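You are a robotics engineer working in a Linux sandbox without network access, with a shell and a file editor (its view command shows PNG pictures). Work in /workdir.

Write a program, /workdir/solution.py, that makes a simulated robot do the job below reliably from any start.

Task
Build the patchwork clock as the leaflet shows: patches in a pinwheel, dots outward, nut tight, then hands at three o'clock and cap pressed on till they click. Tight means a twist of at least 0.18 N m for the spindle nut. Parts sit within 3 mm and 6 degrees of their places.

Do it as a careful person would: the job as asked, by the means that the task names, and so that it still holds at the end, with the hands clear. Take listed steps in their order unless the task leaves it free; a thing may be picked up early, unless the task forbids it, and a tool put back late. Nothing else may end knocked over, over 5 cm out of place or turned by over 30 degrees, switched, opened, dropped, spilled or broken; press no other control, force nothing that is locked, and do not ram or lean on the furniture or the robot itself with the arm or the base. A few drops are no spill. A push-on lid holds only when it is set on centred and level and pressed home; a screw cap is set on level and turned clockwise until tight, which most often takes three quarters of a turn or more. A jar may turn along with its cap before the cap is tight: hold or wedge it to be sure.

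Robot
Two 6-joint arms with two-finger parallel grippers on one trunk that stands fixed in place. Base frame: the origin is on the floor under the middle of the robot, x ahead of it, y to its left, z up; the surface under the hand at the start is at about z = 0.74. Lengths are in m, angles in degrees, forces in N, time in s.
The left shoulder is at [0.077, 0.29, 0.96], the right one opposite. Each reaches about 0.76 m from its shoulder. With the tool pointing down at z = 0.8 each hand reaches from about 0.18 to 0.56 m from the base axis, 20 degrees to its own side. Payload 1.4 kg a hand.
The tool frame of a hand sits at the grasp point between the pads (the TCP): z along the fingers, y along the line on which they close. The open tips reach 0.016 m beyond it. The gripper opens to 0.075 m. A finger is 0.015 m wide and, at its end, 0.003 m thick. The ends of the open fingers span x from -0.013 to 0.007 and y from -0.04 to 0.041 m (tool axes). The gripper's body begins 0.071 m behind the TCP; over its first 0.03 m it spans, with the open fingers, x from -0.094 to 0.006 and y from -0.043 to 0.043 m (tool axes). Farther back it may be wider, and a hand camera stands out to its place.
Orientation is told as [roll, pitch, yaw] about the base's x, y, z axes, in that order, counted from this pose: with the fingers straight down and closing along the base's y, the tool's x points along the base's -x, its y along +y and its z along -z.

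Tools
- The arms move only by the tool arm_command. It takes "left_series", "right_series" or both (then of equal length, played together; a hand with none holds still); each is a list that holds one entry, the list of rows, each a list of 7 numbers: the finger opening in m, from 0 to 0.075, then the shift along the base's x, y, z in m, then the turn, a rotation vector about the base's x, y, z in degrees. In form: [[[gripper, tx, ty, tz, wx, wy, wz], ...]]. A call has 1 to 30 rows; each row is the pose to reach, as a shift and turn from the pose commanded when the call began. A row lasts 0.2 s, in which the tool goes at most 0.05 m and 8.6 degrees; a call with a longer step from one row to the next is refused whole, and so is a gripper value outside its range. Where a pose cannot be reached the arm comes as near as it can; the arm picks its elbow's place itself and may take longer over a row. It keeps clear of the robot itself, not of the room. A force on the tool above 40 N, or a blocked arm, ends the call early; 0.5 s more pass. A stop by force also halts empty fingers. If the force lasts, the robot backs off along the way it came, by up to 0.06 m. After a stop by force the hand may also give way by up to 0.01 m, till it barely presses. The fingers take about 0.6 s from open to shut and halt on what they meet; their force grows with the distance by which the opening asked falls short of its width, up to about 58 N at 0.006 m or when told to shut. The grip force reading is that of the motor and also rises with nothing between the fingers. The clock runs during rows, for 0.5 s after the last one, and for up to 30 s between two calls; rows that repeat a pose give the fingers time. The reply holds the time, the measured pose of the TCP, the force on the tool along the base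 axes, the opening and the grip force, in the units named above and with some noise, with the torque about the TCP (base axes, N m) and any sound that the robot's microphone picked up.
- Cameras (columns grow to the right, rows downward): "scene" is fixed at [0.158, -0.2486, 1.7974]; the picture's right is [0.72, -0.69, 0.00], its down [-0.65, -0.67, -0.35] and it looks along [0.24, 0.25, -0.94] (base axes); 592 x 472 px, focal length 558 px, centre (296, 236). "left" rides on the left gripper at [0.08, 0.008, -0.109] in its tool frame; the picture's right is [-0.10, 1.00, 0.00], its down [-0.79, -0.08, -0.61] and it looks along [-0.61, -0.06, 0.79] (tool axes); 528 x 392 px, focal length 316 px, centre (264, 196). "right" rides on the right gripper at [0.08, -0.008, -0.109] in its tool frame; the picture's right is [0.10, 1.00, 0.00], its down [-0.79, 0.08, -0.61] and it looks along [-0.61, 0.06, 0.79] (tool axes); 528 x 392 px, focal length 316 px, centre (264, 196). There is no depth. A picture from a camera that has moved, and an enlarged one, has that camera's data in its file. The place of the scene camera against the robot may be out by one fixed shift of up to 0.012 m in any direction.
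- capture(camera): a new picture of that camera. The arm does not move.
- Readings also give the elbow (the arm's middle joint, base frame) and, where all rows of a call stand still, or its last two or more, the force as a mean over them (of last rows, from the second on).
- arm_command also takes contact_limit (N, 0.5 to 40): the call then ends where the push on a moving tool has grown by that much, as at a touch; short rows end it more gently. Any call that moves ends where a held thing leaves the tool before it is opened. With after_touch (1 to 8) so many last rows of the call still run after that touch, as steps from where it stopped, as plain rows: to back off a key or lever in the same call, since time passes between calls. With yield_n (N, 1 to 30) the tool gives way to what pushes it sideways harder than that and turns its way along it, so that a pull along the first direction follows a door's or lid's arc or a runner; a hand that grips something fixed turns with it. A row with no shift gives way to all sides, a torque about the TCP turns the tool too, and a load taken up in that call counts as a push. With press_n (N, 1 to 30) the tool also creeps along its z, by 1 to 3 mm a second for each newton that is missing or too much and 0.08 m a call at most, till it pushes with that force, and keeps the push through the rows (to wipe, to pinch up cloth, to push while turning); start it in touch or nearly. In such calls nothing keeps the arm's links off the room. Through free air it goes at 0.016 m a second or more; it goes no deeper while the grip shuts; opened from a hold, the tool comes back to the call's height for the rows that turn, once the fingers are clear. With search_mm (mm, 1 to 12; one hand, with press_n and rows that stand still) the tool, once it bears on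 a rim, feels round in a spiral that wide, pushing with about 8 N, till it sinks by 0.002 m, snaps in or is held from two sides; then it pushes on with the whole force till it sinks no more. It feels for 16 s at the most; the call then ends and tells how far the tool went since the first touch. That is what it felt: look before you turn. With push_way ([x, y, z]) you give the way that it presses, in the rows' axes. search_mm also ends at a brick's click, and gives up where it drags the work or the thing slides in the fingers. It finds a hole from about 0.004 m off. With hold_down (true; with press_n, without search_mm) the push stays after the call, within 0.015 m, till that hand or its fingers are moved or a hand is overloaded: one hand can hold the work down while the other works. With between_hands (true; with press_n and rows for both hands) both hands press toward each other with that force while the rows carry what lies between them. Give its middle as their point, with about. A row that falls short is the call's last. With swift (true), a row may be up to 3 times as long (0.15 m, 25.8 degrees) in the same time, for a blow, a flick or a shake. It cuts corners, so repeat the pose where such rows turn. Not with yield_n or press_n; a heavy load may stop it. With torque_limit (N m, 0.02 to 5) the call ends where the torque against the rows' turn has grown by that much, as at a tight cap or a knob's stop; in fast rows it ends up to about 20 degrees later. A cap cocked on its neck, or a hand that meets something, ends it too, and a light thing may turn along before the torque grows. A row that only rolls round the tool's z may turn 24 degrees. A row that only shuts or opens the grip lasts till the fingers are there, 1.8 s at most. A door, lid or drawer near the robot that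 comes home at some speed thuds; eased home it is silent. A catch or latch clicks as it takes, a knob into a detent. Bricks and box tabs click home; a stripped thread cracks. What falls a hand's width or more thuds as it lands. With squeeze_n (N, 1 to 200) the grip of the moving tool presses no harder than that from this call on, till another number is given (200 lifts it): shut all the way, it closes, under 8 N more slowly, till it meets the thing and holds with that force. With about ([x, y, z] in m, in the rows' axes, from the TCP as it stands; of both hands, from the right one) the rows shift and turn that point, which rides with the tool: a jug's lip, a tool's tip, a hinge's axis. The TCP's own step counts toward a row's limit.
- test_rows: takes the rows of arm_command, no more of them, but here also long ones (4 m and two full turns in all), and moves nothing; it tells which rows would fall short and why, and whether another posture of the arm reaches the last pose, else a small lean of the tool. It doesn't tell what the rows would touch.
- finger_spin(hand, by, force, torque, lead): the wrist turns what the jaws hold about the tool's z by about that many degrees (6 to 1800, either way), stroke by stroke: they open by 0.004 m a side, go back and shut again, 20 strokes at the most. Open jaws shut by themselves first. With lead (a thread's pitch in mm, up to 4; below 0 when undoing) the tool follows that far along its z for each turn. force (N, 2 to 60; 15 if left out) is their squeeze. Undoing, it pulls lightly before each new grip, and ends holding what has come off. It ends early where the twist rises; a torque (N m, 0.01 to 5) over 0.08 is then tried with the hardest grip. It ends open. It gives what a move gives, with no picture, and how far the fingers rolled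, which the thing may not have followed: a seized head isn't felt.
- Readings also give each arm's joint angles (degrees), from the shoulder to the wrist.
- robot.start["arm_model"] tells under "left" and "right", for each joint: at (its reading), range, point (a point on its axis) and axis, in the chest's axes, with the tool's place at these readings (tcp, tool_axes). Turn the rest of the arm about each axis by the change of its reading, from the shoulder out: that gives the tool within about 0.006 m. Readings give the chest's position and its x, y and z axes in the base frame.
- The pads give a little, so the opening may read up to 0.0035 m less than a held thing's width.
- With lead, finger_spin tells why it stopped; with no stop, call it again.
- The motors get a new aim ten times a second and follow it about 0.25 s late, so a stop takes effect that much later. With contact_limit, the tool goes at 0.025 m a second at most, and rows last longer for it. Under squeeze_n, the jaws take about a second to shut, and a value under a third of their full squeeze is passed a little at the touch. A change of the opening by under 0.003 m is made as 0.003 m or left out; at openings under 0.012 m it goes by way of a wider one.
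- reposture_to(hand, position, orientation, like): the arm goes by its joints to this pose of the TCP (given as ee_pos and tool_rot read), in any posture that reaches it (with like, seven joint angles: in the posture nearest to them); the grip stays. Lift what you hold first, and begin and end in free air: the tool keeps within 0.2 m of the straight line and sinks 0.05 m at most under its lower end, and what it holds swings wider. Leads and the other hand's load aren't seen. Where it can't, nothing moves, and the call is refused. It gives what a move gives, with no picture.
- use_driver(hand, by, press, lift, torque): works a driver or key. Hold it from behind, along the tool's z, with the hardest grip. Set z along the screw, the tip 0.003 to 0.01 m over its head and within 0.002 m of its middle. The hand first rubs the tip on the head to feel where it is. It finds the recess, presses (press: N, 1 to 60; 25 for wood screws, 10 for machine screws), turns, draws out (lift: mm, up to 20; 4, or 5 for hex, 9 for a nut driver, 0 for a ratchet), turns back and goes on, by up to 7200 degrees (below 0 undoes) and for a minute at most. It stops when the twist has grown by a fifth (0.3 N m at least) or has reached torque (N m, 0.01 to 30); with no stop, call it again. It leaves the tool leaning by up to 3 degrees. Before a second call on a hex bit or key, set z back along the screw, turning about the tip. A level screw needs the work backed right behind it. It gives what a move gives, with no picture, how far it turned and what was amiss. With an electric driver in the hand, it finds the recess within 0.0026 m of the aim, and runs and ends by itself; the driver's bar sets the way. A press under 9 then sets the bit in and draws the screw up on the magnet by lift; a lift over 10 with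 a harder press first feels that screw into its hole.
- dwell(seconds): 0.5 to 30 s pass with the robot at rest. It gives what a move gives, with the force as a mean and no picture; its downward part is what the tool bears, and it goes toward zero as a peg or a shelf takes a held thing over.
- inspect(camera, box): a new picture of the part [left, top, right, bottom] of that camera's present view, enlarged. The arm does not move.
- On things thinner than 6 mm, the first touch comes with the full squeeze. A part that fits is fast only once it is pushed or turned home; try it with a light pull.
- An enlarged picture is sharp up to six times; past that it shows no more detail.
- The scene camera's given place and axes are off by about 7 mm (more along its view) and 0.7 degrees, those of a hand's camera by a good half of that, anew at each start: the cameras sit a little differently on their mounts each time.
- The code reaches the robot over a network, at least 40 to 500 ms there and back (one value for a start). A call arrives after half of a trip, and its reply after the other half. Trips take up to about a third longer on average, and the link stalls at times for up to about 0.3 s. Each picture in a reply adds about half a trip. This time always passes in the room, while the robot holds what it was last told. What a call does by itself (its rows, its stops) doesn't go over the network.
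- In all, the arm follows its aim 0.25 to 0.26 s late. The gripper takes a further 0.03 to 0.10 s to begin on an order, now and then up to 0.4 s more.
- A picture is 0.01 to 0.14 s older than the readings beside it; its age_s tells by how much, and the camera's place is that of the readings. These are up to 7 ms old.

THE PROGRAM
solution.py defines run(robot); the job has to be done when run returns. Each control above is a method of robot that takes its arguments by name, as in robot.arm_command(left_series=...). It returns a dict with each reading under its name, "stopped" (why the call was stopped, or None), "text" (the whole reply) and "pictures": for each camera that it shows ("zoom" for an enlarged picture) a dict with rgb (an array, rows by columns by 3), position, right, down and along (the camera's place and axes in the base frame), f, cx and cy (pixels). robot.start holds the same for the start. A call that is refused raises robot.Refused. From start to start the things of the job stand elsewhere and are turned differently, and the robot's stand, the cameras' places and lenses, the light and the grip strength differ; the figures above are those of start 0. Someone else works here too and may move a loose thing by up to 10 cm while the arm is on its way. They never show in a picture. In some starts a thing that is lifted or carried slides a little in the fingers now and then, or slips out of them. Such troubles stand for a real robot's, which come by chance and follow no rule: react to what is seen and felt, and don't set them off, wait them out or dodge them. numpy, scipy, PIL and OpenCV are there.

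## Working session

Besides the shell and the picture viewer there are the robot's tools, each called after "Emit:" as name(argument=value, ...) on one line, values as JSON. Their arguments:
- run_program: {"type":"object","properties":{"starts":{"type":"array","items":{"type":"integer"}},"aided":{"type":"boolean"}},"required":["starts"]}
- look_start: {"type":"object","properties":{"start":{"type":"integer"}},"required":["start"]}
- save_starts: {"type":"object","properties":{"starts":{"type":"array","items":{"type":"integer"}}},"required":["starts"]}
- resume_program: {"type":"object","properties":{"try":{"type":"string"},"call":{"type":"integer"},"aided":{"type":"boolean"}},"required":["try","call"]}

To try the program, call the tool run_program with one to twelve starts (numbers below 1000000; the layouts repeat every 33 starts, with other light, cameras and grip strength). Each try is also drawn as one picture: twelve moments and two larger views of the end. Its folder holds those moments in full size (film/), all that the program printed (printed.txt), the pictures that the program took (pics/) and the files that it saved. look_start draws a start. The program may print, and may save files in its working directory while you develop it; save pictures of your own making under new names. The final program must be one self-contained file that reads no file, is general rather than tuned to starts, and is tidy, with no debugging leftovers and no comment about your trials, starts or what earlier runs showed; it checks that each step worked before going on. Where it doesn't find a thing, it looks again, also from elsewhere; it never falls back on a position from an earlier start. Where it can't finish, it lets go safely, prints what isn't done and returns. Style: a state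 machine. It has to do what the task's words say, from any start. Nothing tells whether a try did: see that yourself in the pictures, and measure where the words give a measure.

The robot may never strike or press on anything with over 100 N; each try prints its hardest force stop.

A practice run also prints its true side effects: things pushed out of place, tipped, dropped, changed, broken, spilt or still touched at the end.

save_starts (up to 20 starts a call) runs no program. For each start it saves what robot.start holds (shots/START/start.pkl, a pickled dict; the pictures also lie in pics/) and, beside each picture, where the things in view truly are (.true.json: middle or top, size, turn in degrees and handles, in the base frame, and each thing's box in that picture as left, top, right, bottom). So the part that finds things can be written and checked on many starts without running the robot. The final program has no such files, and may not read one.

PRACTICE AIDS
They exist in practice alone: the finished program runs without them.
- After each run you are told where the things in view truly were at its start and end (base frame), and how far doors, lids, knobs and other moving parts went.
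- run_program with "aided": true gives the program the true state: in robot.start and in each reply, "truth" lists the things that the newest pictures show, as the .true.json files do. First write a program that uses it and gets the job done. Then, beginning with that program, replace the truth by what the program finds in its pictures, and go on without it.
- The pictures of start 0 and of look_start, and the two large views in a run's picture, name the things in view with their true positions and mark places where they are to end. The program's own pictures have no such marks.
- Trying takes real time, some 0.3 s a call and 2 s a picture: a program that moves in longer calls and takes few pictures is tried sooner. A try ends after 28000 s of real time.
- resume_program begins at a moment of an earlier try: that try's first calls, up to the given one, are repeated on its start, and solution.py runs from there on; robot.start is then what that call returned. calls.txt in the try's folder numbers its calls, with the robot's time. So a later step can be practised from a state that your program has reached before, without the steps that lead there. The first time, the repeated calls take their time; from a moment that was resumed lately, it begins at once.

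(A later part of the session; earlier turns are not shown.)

View /workdir/dev/m1.png

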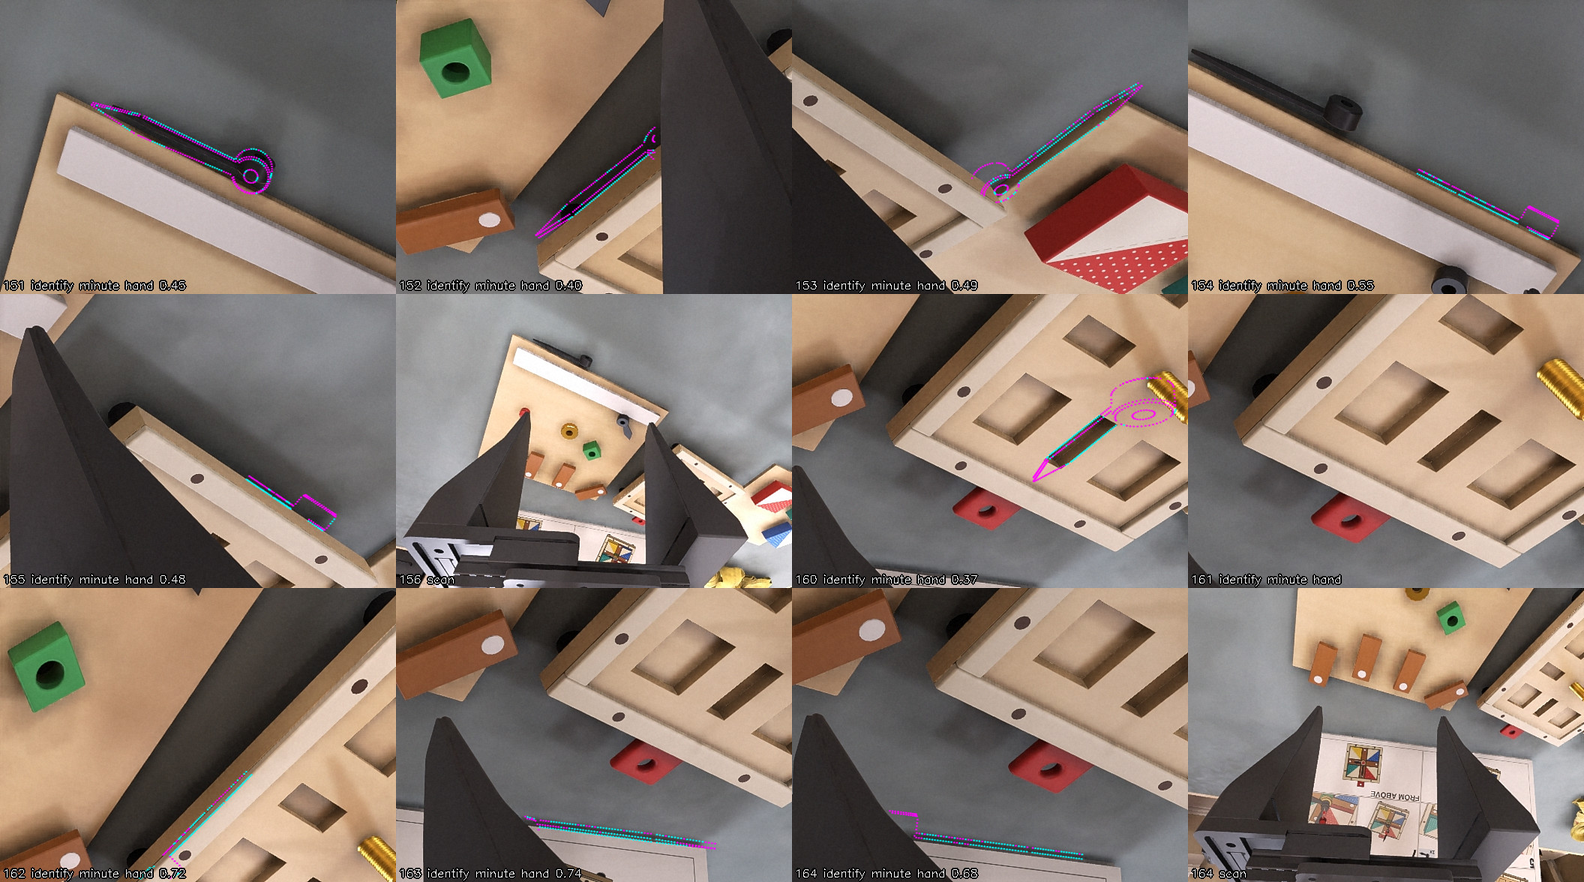

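Emit:
run_program(starts=[36,69,56,89,46,62,63,61,52,54,55,60], aided=true)

```text
start 36: the program ran to its end; ended at 169 s after 159 calls; force stops 0; side effects: none; picture: runs/030_start36/film.png
truly, at the start (base frame, m): clock board middle [0.504, 0.044, 0.782], turned -99.0 degrees; clock patch middle [0.415, 0.215, 0.758], turned 0.0 degrees; clock patch middle [0.415, 0.315, 0.758], turned -90.0 degrees; clock patch middle [0.561, 0.211, 0.758], turned -113.0 degrees; clock patch middle [0.496, 0.34, 0.758], turned -106.0 degrees; hour strip middle [0.566, -0.09, 0.753], turned 48.0 degrees; hour strip middle [0.55, -0.152, 0.753], turned -90.0 degrees; hour strip middle [0.55, -0.208, 0.753], turned -90.0 degrees; hour strip middle [0.576, -0.257, 0.753], turned -97.0 degrees; centre square middle [0.475, -0.134, 0.755], turned -40.0 degrees; spindle nut middle [0.46, -0.18, 0.75], turned 180.0 degrees; hour hand middle [0.416, -0.108, 0.754], turned 45.0 degrees; minute hand middle [0.355, -0.235, 0.745], turned 93.0 degrees; spindle cap middle [0.46, -0.25, 0.752], turned 180.0 degrees; patch board middle [0.465, 0.265, 0.743], turned -90.0 degrees; clock parts board middle [0.48, -0.18, 0.746], turned -90.0 degrees
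truly, at the end (base frame, m): clock board middle [0.504, 0.044, 0.782], turned -99.0 degrees; clock patch middle [0.561, 0.211, 0.758], turned -113.0 degrees; clock patch middle [0.496, 0.34, 0.758], turned -106.0 degrees; hour strip middle [0.566, -0.09, 0.753], turned 48.0 degrees; hour strip middle [0.55, -0.152, 0.753], turned -90.0 degrees; hour strip middle [0.55, -0.208, 0.753], turned -90.0 degrees; hour strip middle [0.576, -0.257, 0.753], turned -97.0 degrees; centre square middle [0.475, -0.134, 0.755], turned -40.0 degrees; spindle nut middle [0.46, -0.18, 0.75], turned 180.0 degrees; hour hand middle [0.416, -0.108, 0.754], turned 45.0 degrees; minute hand middle [0.355, -0.235, 0.745], turned 93.0 degrees; spindle cap middle [0.46, -0.25, 0.752], turned 180.0 degrees; clock parts board middle [0.48, -0.18, 0.746], turned -90.0 degrees; clock leaflet middle [0.776, -0.055, 0.873], turned -82.0 degrees; patch board middle [0.465, 0.265, 0.743], turned -90.0 degrees

start 69: the program ran to its end; ended at 250 s after 171 calls; force stops 0; side effects: none; picture: runs/030_start69/film.png
truly, at the start (base frame, m): clock board middle [0.504, 0.044, 0.782], turned -99.0 degrees; clock patch middle [0.415, 0.215, 0.758], turned 0.0 degrees; clock patch middle [0.415, 0.315, 0.758], turned -90.0 degrees; clock patch middle [0.561, 0.211, 0.758], turned -113.0 degrees; clock patch middle [0.496, 0.34, 0.758], turned -106.0 degrees; hour strip middle [0.566, -0.09, 0.753], turned 48.0 degrees; hour strip middle [0.55, -0.152, 0.753], turned -90.0 degrees; hour strip middle [0.55, -0.208, 0.753], turned -90.0 degrees; hour strip middle [0.576, -0.257, 0.753], turned -97.0 degrees; centre square middle [0.475, -0.134, 0.755], turned -40.0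 degrees; spindle nut middle [0.46, -0.18, 0.75], turned 180.0 degrees; hour hand middle [0.416, -0.108, 0.754], turned 45.0 degrees; minute hand middle [0.355, -0.235, 0.745], turned 93.0 degrees; spindle cap middle [0.46, -0.25, 0.752], turned 180.0 degrees; patch board middle [0.465, 0.265, 0.743], turned -90.0 degrees; clock parts board middle [0.48, -0.18, 0.746], turned -90.0 degrees
truly, at the end (base frame, m): clock board middle [0.504, 0.044, 0.782], turned -99.0 degrees; clock patch middle [0.415, 0.215, 0.758], turned 0.0 degrees; clock patch middle [0.415, 0.315, 0.758], turned -90.0 degrees; clock patch middle [0.561, 0.211, 0.758], turned -113.0 degrees; clock patch middle [0.496, 0.34, 0.758], turned -106.0 degrees; hour strip middle [0.566, -0.09, 0.753], turned 48.0 degrees; hour strip middle [0.55, -0.152, 0.753], turned -90.0 degrees; hour strip middle [0.55, -0.208, 0.753], turned -90.0 degrees; hour strip middle [0.576, -0.257, 0.753], turned -97.0 degrees; centre square middle [0.475, -0.134, 0.755], turned -40.0 degrees; spindle nut middle [0.46, -0.18, 0.75], turned 180.0 degrees; hour hand middle [0.416, -0.108, 0.754], turned 45.0 degrees; minute hand middle [0.355, -0.235, 0.745], turned 93.0 degrees; spindle cap middle [0.46, -0.25, 0.752], turned 180.0 degrees; clock parts board middle [0.48, -0.18, 0.746], turned -90.0 degrees; clock leaflet middle [0.776, -0.055, 0.873], turned -82.0 degrees

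start 56: the program ran to its end; ended at 181 s after 144 calls; force stops 0; side effects: none; picture: runs/030_start56/film.png
truly, at the start (base frame, m): clock board middle [0.389, 0.048, 0.782], turned -95.0 degrees; clock patch middle [0.397, 0.199, 0.758], turned -129.0 degrees; clock patch middle [0.334, 0.293, 0.752], turned 127.0 degrees; clock patch middle [0.498, 0.216, 0.758], turned -19.0 degrees; clock patch middle [0.529, 0.347, 0.758], turned 136.0 degrees; hour strip middle [0.578, -0.108, 0.753], turned -24.0 degrees; hour strip middle [0.504, -0.142, 0.753], turned -82.0 degrees; hour strip middle [0.528, -0.195, 0.753], turned -69.0 degrees; hour strip middle [0.576, -0.261, 0.753], turned -20.0 degrees; centre square middle [0.444, -0.09, 0.755], turned -41.0 degrees; spindle nut middle [0.442, -0.183, 0.75], turned 5.0 degrees; hour hand middle [0.385, -0.114, 0.757], turned -90.0 degrees; minute hand middle [0.355, -0.226, 0.745], turned -106.0 degrees; spindle cap middle [0.436, -0.282, 0.752], turned 114.0 degrees; patch board middle [0.469, 0.265, 0.743], turned -88.0 degrees; clock parts board middle [0.48, -0.18, 0.746], turned -90.0 degrees
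truly, at the end (base frame, m): clock board middle [0.389, 0.048, 0.782], turned -95.0 degrees; clock patch middle [0.397, 0.199, 0.758], turned -129.0 degrees; clock patch middle [0.334, 0.293, 0.752], turned 127.0 degrees; clock patch middle [0.498, 0.216, 0.758], turned -19.0 degrees; clock patch middle [0.529, 0.347, 0.758], turned 136.0 degrees; hour strip middle [0.578, -0.108, 0.753], turned -24.0 degrees; hour strip middle [0.504, -0.142, 0.753], turned -82.0 degrees; hour strip middle [0.528, -0.195, 0.753], turned -69.0 degrees; hour strip middle [0.576, -0.261, 0.753], turned -20.0 degrees; centre square middle [0.444, -0.09, 0.755], turned -41.0 degrees; spindle nut middle [0.442, -0.183, 0.75], turned 5.0 degrees; hour hand middle [0.385, -0.114, 0.757], turned -90.0 degrees; minute hand middle [0.355, -0.226, 0.745], turned -106.0 degrees; spindle cap middle [0.436, -0.282, 0.752], turned 114.0 degrees; clock parts board middle [0.48, -0.18, 0.746], turned -90.0 degrees; patch board middle [0.469, 0.265, 0.743], turned -88.0 degrees

start 89: the program ran to its end; ended at 180 s after 180 calls; force stops 0; side effects: none; picture: runs/030_start89/film.png
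truly, at the start (base frame, m): clock board middle [0.389, 0.048, 0.782], turned -95.0 degrees; clock patch middle [0.397, 0.199, 0.758], turned -129.0 degrees; clock patch middle [0.334, 0.293, 0.752], turned 127.0 degrees; clock patch middle [0.498, 0.216, 0.758], turned -19.0 degrees; clock patch middle [0.529, 0.347, 0.758], turned 136.0 degrees; hour strip middle [0.578, -0.108, 0.753], turned -24.0 degrees; hour strip middle [0.504, -0.142, 0.753], turned -82.0 degrees; hour strip middle [0.528, -0.195, 0.753], turned -69.0 degrees; hour strip middle [0.576, -0.261, 0.753], turned -20.0 degrees; centre square middle [0.444, -0.09, 0.755], turned -41.0 degrees; spindle nut middle [0.442, -0.183, 0.75], turned 5.0 degrees; hour hand middle [0.385, -0.114, 0.757], turned -90.0 degrees; minute hand middle [0.355, -0.226, 0.745], turned -106.0 degrees; clock parts board middle [0.48, -0.18, 0.746], turned -90.0 degrees; patch board middle [0.469, 0.265, 0.743], turned -88.0 degrees
truly, at the end (base frame, m): clock board middle [0.389, 0.048, 0.782], turned -95.0 degrees; clock patch middle [0.397, 0.199, 0.758], turned -129.0 degrees; clock patch middle [0.334, 0.293, 0.752], turned 127.0 degrees; clock patch middle [0.498, 0.216, 0.758], turned -19.0 degrees; clock patch middle [0.529, 0.347, 0.758], turned 136.0 degrees; hour strip middle [0.578, -0.108, 0.753], turned -24.0 degrees; hour strip middle [0.504, -0.142, 0.753], turned -82.0 degrees; hour strip middle [0.528, -0.195, 0.753], turned -69.0 degrees; hour strip middle [0.576, -0.261, 0.753], turned -20.0 degrees; centre square middle [0.444, -0.09, 0.755], turned -41.0 degrees; spindle nut middle [0.442, -0.183, 0.75], turned 5.0 degrees; hour hand middle [0.385, -0.114, 0.757], turned -90.0 degrees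; minute hand middle [0.355, -0.226, 0.745], turned -106.0 degrees; spindle cap middle [0.436, -0.282, 0.752], turned 114.0 degrees; clock parts board middle [0.48, -0.18, 0.746], turned -90.0 degrees; patch board middle [0.469, 0.265, 0.743], turned -88.0 degrees

start 46: the program ran to its end; ended at 169 s after 143 calls; force stops 0; side effects: none; picture: runs/030_start46/film.png
truly, at the start (base frame, m): clock board middle [0.441, 0.057, 0.782], turned -88.0 degrees; clock patch middle [0.416, 0.195, 0.758], turned 171.0 degrees; clock patch middle [0.384, 0.371, 0.757], turned 23.0 degrees; clock patch middle [0.538, 0.247, 0.758], turned 175.0 degrees; clock patch middle [0.577, 0.358, 0.755], turned 94.0 degrees; hour strip middle [0.548, -0.102, 0.753], turned -86.0 degrees; hour strip middle [0.545, -0.165, 0.753], turned -61.0 degrees; hour strip middle [0.556, -0.214, 0.753], turned -86.0 degrees; hour strip middle [0.56, -0.27, 0.753], turned -86.0 degrees; centre square middle [0.47, -0.093, 0.755], turned 126.0 degrees; spindle nut middle [0.48, -0.182, 0.75], turned 46.0 degrees; hour hand middle [0.358, -0.111, 0.75], turned -121.0 degrees; minute hand middle [0.401, -0.231, 0.758], turned 103.0 degrees; spindle cap middle [0.492, -0.28, 0.752], turned -119.0 degrees; patch board middle [0.465, 0.265, 0.743], turned -90.0 degrees; clock parts board middle [0.484, -0.191, 0.746], turned -86.0 degrees
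truly, at the end (base frame, m): clock board middle [0.441, 0.057, 0.782], turned -88.0 degrees; clock patch middle [0.416, 0.195, 0.758], turned 171.0 degrees; clock patch middle [0.384, 0.371, 0.757], turned 23.0 degrees; clock patch middle [0.538, 0.247, 0.758], turned 175.0 degrees; clock patch middle [0.577, 0.358, 0.755], turned 94.0 degrees; hour strip middle [0.548, -0.102, 0.753], turned -86.0 degrees; hour strip middle [0.545, -0.165, 0.753], turned -61.0 degrees; hour strip middle [0.556, -0.214, 0.753], turned -86.0 degrees; hour strip middle [0.56, -0.27, 0.753], turned -86.0 degrees; centre square middle [0.47, -0.093, 0.755], turned 126.0 degrees; spindle nut middle [0.48, -0.182, 0.75], turned 46.0 degrees; hour hand middle [0.358, -0.111, 0.75], turned -121.0 degrees; minute hand middle [0.401, -0.231, 0.758], turned 103.0 degrees; spindle cap middle [0.492, -0.28, 0.752], turned -119.0 degrees; clock parts board middle [0.484, -0.191, 0.746], turned -86.0 degrees; patch board middle [0.465, 0.265, 0.743], turned -90.0 degrees

start 62: the program ran to its end; ended at 210 s after 165 calls; force stops 0; side effects: none; picture: runs/030_start62/film.png
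truly, at the start (base frame, m): clock board middle [0.391, 0.044, 0.782], turned 82.0 degrees; clock patch middle [0.382, 0.22, 0.758], turned -84.0 degrees; clock patch middle [0.407, 0.347, 0.758], turned 123.0 degrees; clock patch middle [0.581, 0.18, 0.755], turned 158.0 degrees; clock patch middle [0.532, 0.348, 0.758], turned 137.0 degrees; hour strip middle [0.569, -0.071, 0.753], turned 64.0 degrees; hour strip middle [0.52, -0.146, 0.753], turned 90.0 degrees; hour strip middle [0.55, -0.208, 0.753], turned -90.0 degrees; hour strip middle [0.55, -0.264, 0.753], turned -90.0 degrees; centre square middle [0.413, -0.158, 0.755], turned 8.0 degrees; spindle nut middle [0.46, -0.18, 0.75], turned 180.0 degrees; hour hand middle [0.373, -0.11, 0.757], turned 22.0 degrees; minute hand middle [0.297, -0.208, 0.744], turned -158.0 degrees; spindle cap middle [0.475, -0.26, 0.752], turned -47.0 degrees; patch board middle [0.465, 0.265, 0.743], turned -90.0 degrees; clock parts board middle [0.48, -0.18, 0.746], turned -90.0 degrees
truly, at the end (base frame, m): clock board middle [0.391, 0.044, 0.782], turned 82.0 degrees; clock patch middle [0.382, 0.22, 0.758], turned -84.0 degrees; clock patch middle [0.407, 0.347, 0.758], turned 123.0 degrees; clock patch middle [0.581, 0.18, 0.755], turned 158.0 degrees; clock patch middle [0.532, 0.348, 0.758], turned 137.0 degrees; hour strip middle [0.569, -0.071, 0.753], turned 64.0 degrees; hour strip middle [0.52, -0.146, 0.753], turned 90.0 degrees; hour strip middle [0.55, -0.208, 0.753], turned -90.0 degrees; hour strip middle [0.55, -0.264, 0.753], turned -90.0 degrees; centre square middle [0.413, -0.158, 0.755], turned 8.0 degrees; spindle nut middle [0.46, -0.18, 0.75], turned 180.0 degrees; hour hand middle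 [0.373, -0.11, 0.757], turned 22.0 degrees; minute hand middle [0.297, -0.208, 0.744], turned -158.0 degrees; spindle cap middle [0.475, -0.26, 0.752], turned -47.0 degrees; clock parts board middle [0.48, -0.18, 0.746], turned -90.0 degrees; patch board middle [0.465, 0.265, 0.743], turned -90.0 degrees

start 63: the program ran to its end; ended at 166 s after 163 calls; force stops 0; side effects: none; picture: runs/030_start63/film.png
truly, at the start (base frame, m): clock board middle [0.492, 0.05, 0.782], turned 86.0 degrees; clock patch middle [0.359, 0.263, 0.757], turned 56.0 degrees; clock patch middle [0.377, 0.361, 0.758], turned -102.0 degrees; clock patch middle [0.523, 0.245, 0.758], turned 133.0 degrees; clock patch middle [0.595, 0.342, 0.752], turned 69.0 degrees; hour strip middle [0.52, -0.097, 0.753], turned 124.0 degrees; hour strip middle [0.45, -0.235, 0.753], turned -74.0 degrees; hour strip middle [0.56, -0.221, 0.753], turned -96.0 degrees; hour strip middle [0.519, -0.286, 0.753], turned -2.0 degrees; centre square middle [0.445, -0.083, 0.755], turned 127.0 degrees; spindle nut middle [0.464, -0.149, 0.75], turned -94.0 degrees; hour hand middle [0.402, -0.101, 0.754], turned -79.0 degrees; minute hand middle [0.354, -0.18, 0.748], turned -29.0 degrees; spindle cap middle [0.479, -0.282, 0.752], turned 104.0 degrees; patch board middle [0.465, 0.265, 0.743], turned -90.0 degrees; clock parts board middle [0.482, -0.178, 0.746], turned -88.0 degrees
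truly, at the end (base frame, m): clock board middle [0.492, 0.05, 0.782], turned 86.0 degrees; clock patch middle [0.359, 0.263, 0.757], turned 56.0 degrees; clock patch middle [0.523, 0.245, 0.758], turned 133.0 degrees; clock patch middle [0.595, 0.342, 0.752], turned 69.0 degrees; hour strip middle [0.52, -0.097, 0.753], turned 124.0 degrees; hour strip middle [0.45, -0.235, 0.753], turned -74.0 degrees; hour strip middle [0.56, -0.221, 0.753], turned -96.0 degrees; hour strip middle [0.519, -0.286, 0.753], turned -2.0 degrees; centre square middle [0.445, -0.083, 0.755], turned 127.0 degrees; spindle nut middle [0.464, -0.149, 0.75], turned -94.0 degrees; hour hand middle [0.402, -0.101, 0.754], turned -79.0 degrees; minute hand middle [0.354, -0.18, 0.748], turned -29.0 degrees; spindle cap middle [0.479, -0.282, 0.752], turned 104.0 degrees; clock parts board middle [0.482, -0.178, 0.746], turned -88.0 degrees; patch board middle [0.465, 0.265, 0.743], turned -90.0 degrees; clock leaflet middle [0.764, 0.11, 0.873], turned -88.0 degrees

start 61: the program ran to its end; ended at 252 s after 178 calls; force stops 0; side effects: none; picture: runs/030_start61/film.png
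truly, at the start (base frame, m): clock board middle [0.507, 0.1, 0.782], turned -90.0 degrees; clock patch middle [0.472, 0.297, 0.758], turned -169.0 degrees; clock patch middle [0.48, 0.441, 0.755], turned -120.0 degrees; clock patch middle [0.631, 0.244, 0.755], turned -118.0 degrees; clock patch middle [0.603, 0.353, 0.758], turned -111.0 degrees; hour strip middle [0.561, -0.023, 0.753], turned 140.0 degrees; hour strip middle [0.6, -0.102, 0.753], turned -90.0 degrees; hour strip middle [0.6, -0.158, 0.753], turned -90.0 degrees; hour strip middle [0.6, -0.214, 0.753], turned -90.0 degrees; centre square middle [0.46, -0.027, 0.755], turned -155.0 degrees; spindle nut middle [0.513, -0.157, 0.75], turned -94.0 degrees; hour hand middle [0.412, -0.094, 0.75], turned -81.0 degrees; minute hand middle [0.298, -0.209, 0.744], turned -175.0 degrees; spindle cap middle [0.521, -0.234, 0.752], turned -170.0 degrees; clock parts board middle [0.53, -0.13, 0.746], turned -90.0 degrees; patch board middle [0.515, 0.322, 0.743], turned -90.0 degrees
truly, at the end (base frame, m): clock board middle [0.507, 0.1, 0.782], turned -90.0 degrees; clock patch middle [0.472, 0.297, 0.758], turned -169.0 degrees; clock patch middle [0.48, 0.441, 0.755], turned -120.0 degrees; clock patch middle [0.631, 0.244, 0.755], turned -118.0 degrees; clock patch middle [0.603, 0.353, 0.758], turned -111.0 degrees; hour strip middle [0.561, -0.023, 0.753], turned 140.0 degrees; hour strip middle [0.6, -0.102, 0.753], turned -90.0 degrees; hour strip middle [0.6, -0.158, 0.753], turned -90.0 degrees; hour strip middle [0.6, -0.214, 0.753], turned -90.0 degrees; centre square middle [0.46, -0.027, 0.755], turned -155.0 degrees; spindle nut middle [0.513, -0.157, 0.75], turned -94.0 degrees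; hour hand middle [0.412, -0.094, 0.75], turned -81.0 degrees; minute hand middle [0.298, -0.209, 0.744], turned -175.0 degrees; spindle cap middle [0.521, -0.234, 0.752], turned -170.0 degrees; clock parts board middle [0.53, -0.13, 0.746], turned -90.0 degrees; patch board middle [0.515, 0.322, 0.743], turned -90.0 degrees

start 52: the program ran to its end; ended at 243 s after 191 calls; force stops 0; side effects: none; picture: runs/030_start52/film.png
truly, at the start (base frame, m): clock board middle [0.46, -0.01, 0.782], turned -91.0 degrees; clock patch middle [0.433, 0.128, 0.758], turned 99.0 degrees; clock patch middle [0.356, 0.259, 0.756], turned -102.0 degrees; clock patch middle [0.598, 0.207, 0.752], turned 132.0 degrees; clock patch middle [0.515, 0.265, 0.758], turned 0.0 degrees; hour strip middle [0.585, -0.154, 0.753], turned 110.0 degrees; hour strip middle [0.55, -0.202, 0.753], turned -90.0 degrees; hour strip middle [0.56, -0.26, 0.753], turned -87.0 degrees; hour strip middle [0.421, -0.334, 0.753], turned 166.0 degrees; centre square middle [0.49, -0.337, 0.755], turned -90.0 degrees; spindle nut middle [0.492, -0.263, 0.75], turned -29.0 degrees; hour hand middle [0.437, -0.188, 0.75], turned -41.0 degrees; minute hand middle [0.365, -0.278, 0.755], turned -86.0 degrees; spindle cap middle [0.46, -0.3, 0.752], turned 180.0 degrees; clock parts board middle [0.48, -0.23, 0.746], turned -90.0 degrees; patch board middle [0.465, 0.215, 0.743], turned -90.0 degrees
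truly, at the end (base frame, m): clock board middle [0.519, 0.009, 0.782], turned -94.0 degrees; clock patch middle [0.433, 0.128, 0.758], turned 99.0 degrees; clock patch middle [0.356, 0.259, 0.756], turned -102.0 degrees; clock patch middle [0.598, 0.207, 0.752], turned 132.0 degrees; clock patch middle [0.515, 0.265, 0.758], turned 0.0 degrees; hour strip middle [0.585, -0.154, 0.753], turned 110.0 degrees; hour strip middle [0.55, -0.202, 0.753], turned -90.0 degrees; hour strip middle [0.56, -0.26, 0.753], turned -87.0 degrees; hour strip middle [0.421, -0.334, 0.753], turned 166.0 degrees; centre square middle [0.49, -0.337, 0.755], turned -90.0 degrees; spindle nut middle [0.492, -0.263, 0.75], turned -29.0 degrees; hour hand middle [0.437, -0.188, 0.75], turned -41.0 degrees; minute hand middle [0.365, -0.278, 0.755], turned -86.0 degrees; spindle cap middle [0.46, -0.3, 0.752], turned 180.0 degrees; clock parts board middle [0.48, -0.23, 0.746], turned -90.0 degrees; clock leaflet middle [0.771, -0.009, 0.873], turned -95.0 degrees
While in state 'calibrate': the views of the clock do not agree

start 54: the program ran to its end; ended at 210 s after 147 calls; force stops 0; side effects: none; picture: runs/030_start54/film.png
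truly, at the start (base frame, m): clock board middle [0.444, 0.05, 0.782], turned -88.0 degrees; clock patch middle [0.387, 0.227, 0.758], turned -75.0 degrees; clock patch middle [0.385, 0.321, 0.758], turned -62.0 degrees; clock patch middle [0.557, 0.195, 0.758], turned -171.0 degrees; clock patch middle [0.499, 0.36, 0.758], turned -53.0 degrees; hour strip middle [0.477, -0.081, 0.753], turned -165.0 degrees; hour strip middle [0.55, -0.152, 0.753], turned -90.0 degrees; hour strip middle [0.589, -0.072, 0.753], turned -158.0 degrees; hour strip middle [0.483, -0.286, 0.753], turned -81.0 degrees; centre square middle [0.423, -0.084, 0.755], turned 16.0 degrees; spindle nut middle [0.46, -0.18, 0.75], turned 180.0 degrees; hour hand middle [0.352, -0.094, 0.744], turned 79.0 degrees; minute hand middle [0.349, -0.216, 0.752], turned 89.0 degrees; spindle cap middle [0.436, -0.218, 0.752], turned -50.0 degrees; clock parts board middle [0.48, -0.18, 0.746], turned -90.0 degrees; patch board middle [0.465, 0.265, 0.743], turned -90.0 degrees
truly, at the end (base frame, m): clock board middle [0.444, 0.05, 0.782], turned -88.0 degrees; clock patch middle [0.387, 0.227, 0.758], turned -75.0 degrees; clock patch middle [0.385, 0.321, 0.758], turned -62.0 degrees; clock patch middle [0.557, 0.195, 0.758], turned -171.0 degrees; clock patch middle [0.499, 0.36, 0.758], turned -53.0 degrees; hour strip middle [0.477, -0.081, 0.753], turned -165.0 degrees; hour strip middle [0.55, -0.152, 0.753], turned -90.0 degrees; hour strip middle [0.589, -0.072, 0.753], turned -158.0 degrees; hour strip middle [0.483, -0.286, 0.753], turned -81.0 degrees; centre square middle [0.423, -0.084, 0.755], turned 16.0 degrees; spindle nut middle [0.46, -0.18, 0.75], turned 180.0 degrees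; hour hand middle [0.352, -0.094, 0.744], turned 79.0 degrees; minute hand middle [0.349, -0.216, 0.752], turned 89.0 degrees; spindle cap middle [0.436, -0.218, 0.752], turned -50.0 degrees; clock parts board middle [0.48, -0.18, 0.746], turned -90.0 degrees; clock leaflet middle [0.763, -0.056, 0.873], turned -94.0 degrees

start 55: the program ran to its end; ended at 160 s after 142 calls; force stops 0; side effects: none; picture: runs/030_start55/film.png
truly, at the start (base frame, m): clock board middle [0.475, 0.041, 0.782], turned -92.0 degrees; clock patch middle [0.376, 0.192, 0.758], turned 150.0 degrees; clock patch middle [0.382, 0.32, 0.758], turned -98.0 degrees; clock patch middle [0.501, 0.189, 0.758], turned 23.0 degrees; clock patch middle [0.546, 0.361, 0.758], turned 96.0 degrees; hour strip middle [0.423, -0.117, 0.753], turned 2.0 degrees; hour strip middle [0.55, -0.152, 0.753], turned -90.0 degrees; hour strip middle [0.55, -0.208, 0.753], turned -90.0 degrees; hour strip middle [0.536, -0.279, 0.753], turned -2.0 degrees; centre square middle [0.51, -0.082, 0.755], turned 176.0 degrees; spindle nut middle [0.476, -0.133, 0.75], turned -1.0 degrees; hour hand middle [0.385, -0.114, 0.757], turned -90.0 degrees; minute hand middle [0.336, -0.201, 0.744], turned 37.0 degrees; spindle cap middle [0.47, -0.28, 0.752], turned 147.0 degrees; patch board middle [0.465, 0.265, 0.743], turned -90.0 degrees; clock parts board middle [0.48, -0.18, 0.746], turned -90.0 degrees
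truly, at the end (base frame, m): clock board middle [0.475, 0.041, 0.782], turned -92.0 degrees; clock patch middle [0.376, 0.192, 0.758], turned 150.0 degrees; clock patch middle [0.382, 0.32, 0.758], turned -98.0 degrees; clock patch middle [0.501, 0.189, 0.758], turned 23.0 degrees; clock patch middle [0.546, 0.361, 0.758], turned 96.0 degrees; hour strip middle [0.423, -0.117, 0.753], turned 2.0 degrees; hour strip middle [0.55, -0.152, 0.753], turned -90.0 degrees; hour strip middle [0.55, -0.208, 0.753], turned -90.0 degrees; hour strip middle [0.536, -0.279, 0.753], turned -2.0 degrees; centre square middle [0.51, -0.082, 0.755], turned 176.0 degrees; spindle nut middle [0.476, -0.133, 0.75], turned -1.0 degrees; hour hand middle [0.385, -0.114, 0.757], turned -90.0 degrees; minute hand middle [0.336, -0.201, 0.744], turned 37.0 degrees; spindle cap middle [0.47, -0.28, 0.752], turned 147.0 degrees; clock parts board middle [0.48, -0.18, 0.746], turned -90.0 degrees; patch board middle [0.465, 0.265, 0.743], turned -90.0 degrees

start 60: the program ran to its end; ended at 200 s after 161 calls; force stops 0; side effects: none; picture: runs/030_start60/film.png
truly, at the start (base frame, m): clock board middle [0.508, 0.042, 0.782], turned -88.0 degrees; clock patch middle [0.479, 0.264, 0.758], turned 68.0 degrees; clock patch middle [0.415, 0.373, 0.756], turned -82.0 degrees; clock patch middle [0.6, 0.182, 0.758], turned 109.0 degrees; clock patch middle [0.602, 0.324, 0.758], turned -115.0 degrees; hour strip middle [0.569, -0.211, 0.753], turned 112.0 degrees; hour strip middle [0.596, -0.095, 0.753], turned 133.0 degrees; hour strip middle [0.634, -0.207, 0.753], turned 20.0 degrees; hour strip middle [0.632, -0.264, 0.753], turned -89.0 degrees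; centre square middle [0.477, -0.133, 0.755], turned 163.0 degrees; spindle nut middle [0.517, -0.132, 0.75], turned 173.0 degrees; hour hand middle [0.435, -0.114, 0.757], turned -90.0 degrees; minute hand middle [0.403, -0.253, 0.746], turned 173.0 degrees; spindle cap middle [0.499, -0.241, 0.752], turned 64.0 degrees; clock parts board middle [0.53, -0.18, 0.746], turned -90.0 degrees; patch board middle [0.515, 0.265, 0.743], turned -90.0 degrees
truly, at the end (base frame, m): clock board middle [0.508, 0.042, 0.782], turned -88.0 degrees; clock patch middle [0.479, 0.264, 0.758], turned 68.0 degrees; clock patch middle [0.415, 0.373, 0.756], turned -82.0 degrees; clock patch middle [0.6, 0.182, 0.758], turned 109.0 degrees; clock patch middle [0.602, 0.324, 0.758], turned -115.0 degrees; hour strip middle [0.569, -0.211, 0.753], turned 112.0 degrees; hour strip middle [0.596, -0.095, 0.753], turned 133.0 degrees; hour strip middle [0.634, -0.207, 0.753], turned 20.0 degrees; hour strip middle [0.632, -0.264, 0.753], turned -89.0 degrees; centre square middle [0.477, -0.133, 0.755], turned 163.0 degrees; spindle nut middle [0.517, -0.132, 0.75], turned 173.0 degrees; hour hand middle [0.435, -0.114, 0.757], turned -90.0 degrees; minute hand middle [0.403, -0.253, 0.746], turned 173.0 degrees; spindle cap middle [0.499, -0.241, 0.752], turned 64.0 degrees; clock parts board middle [0.53, -0.18, 0.746], turned -90.0 degrees; clock leaflet middle [0.819, -0.072, 0.873], turned -94.0 degrees
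```

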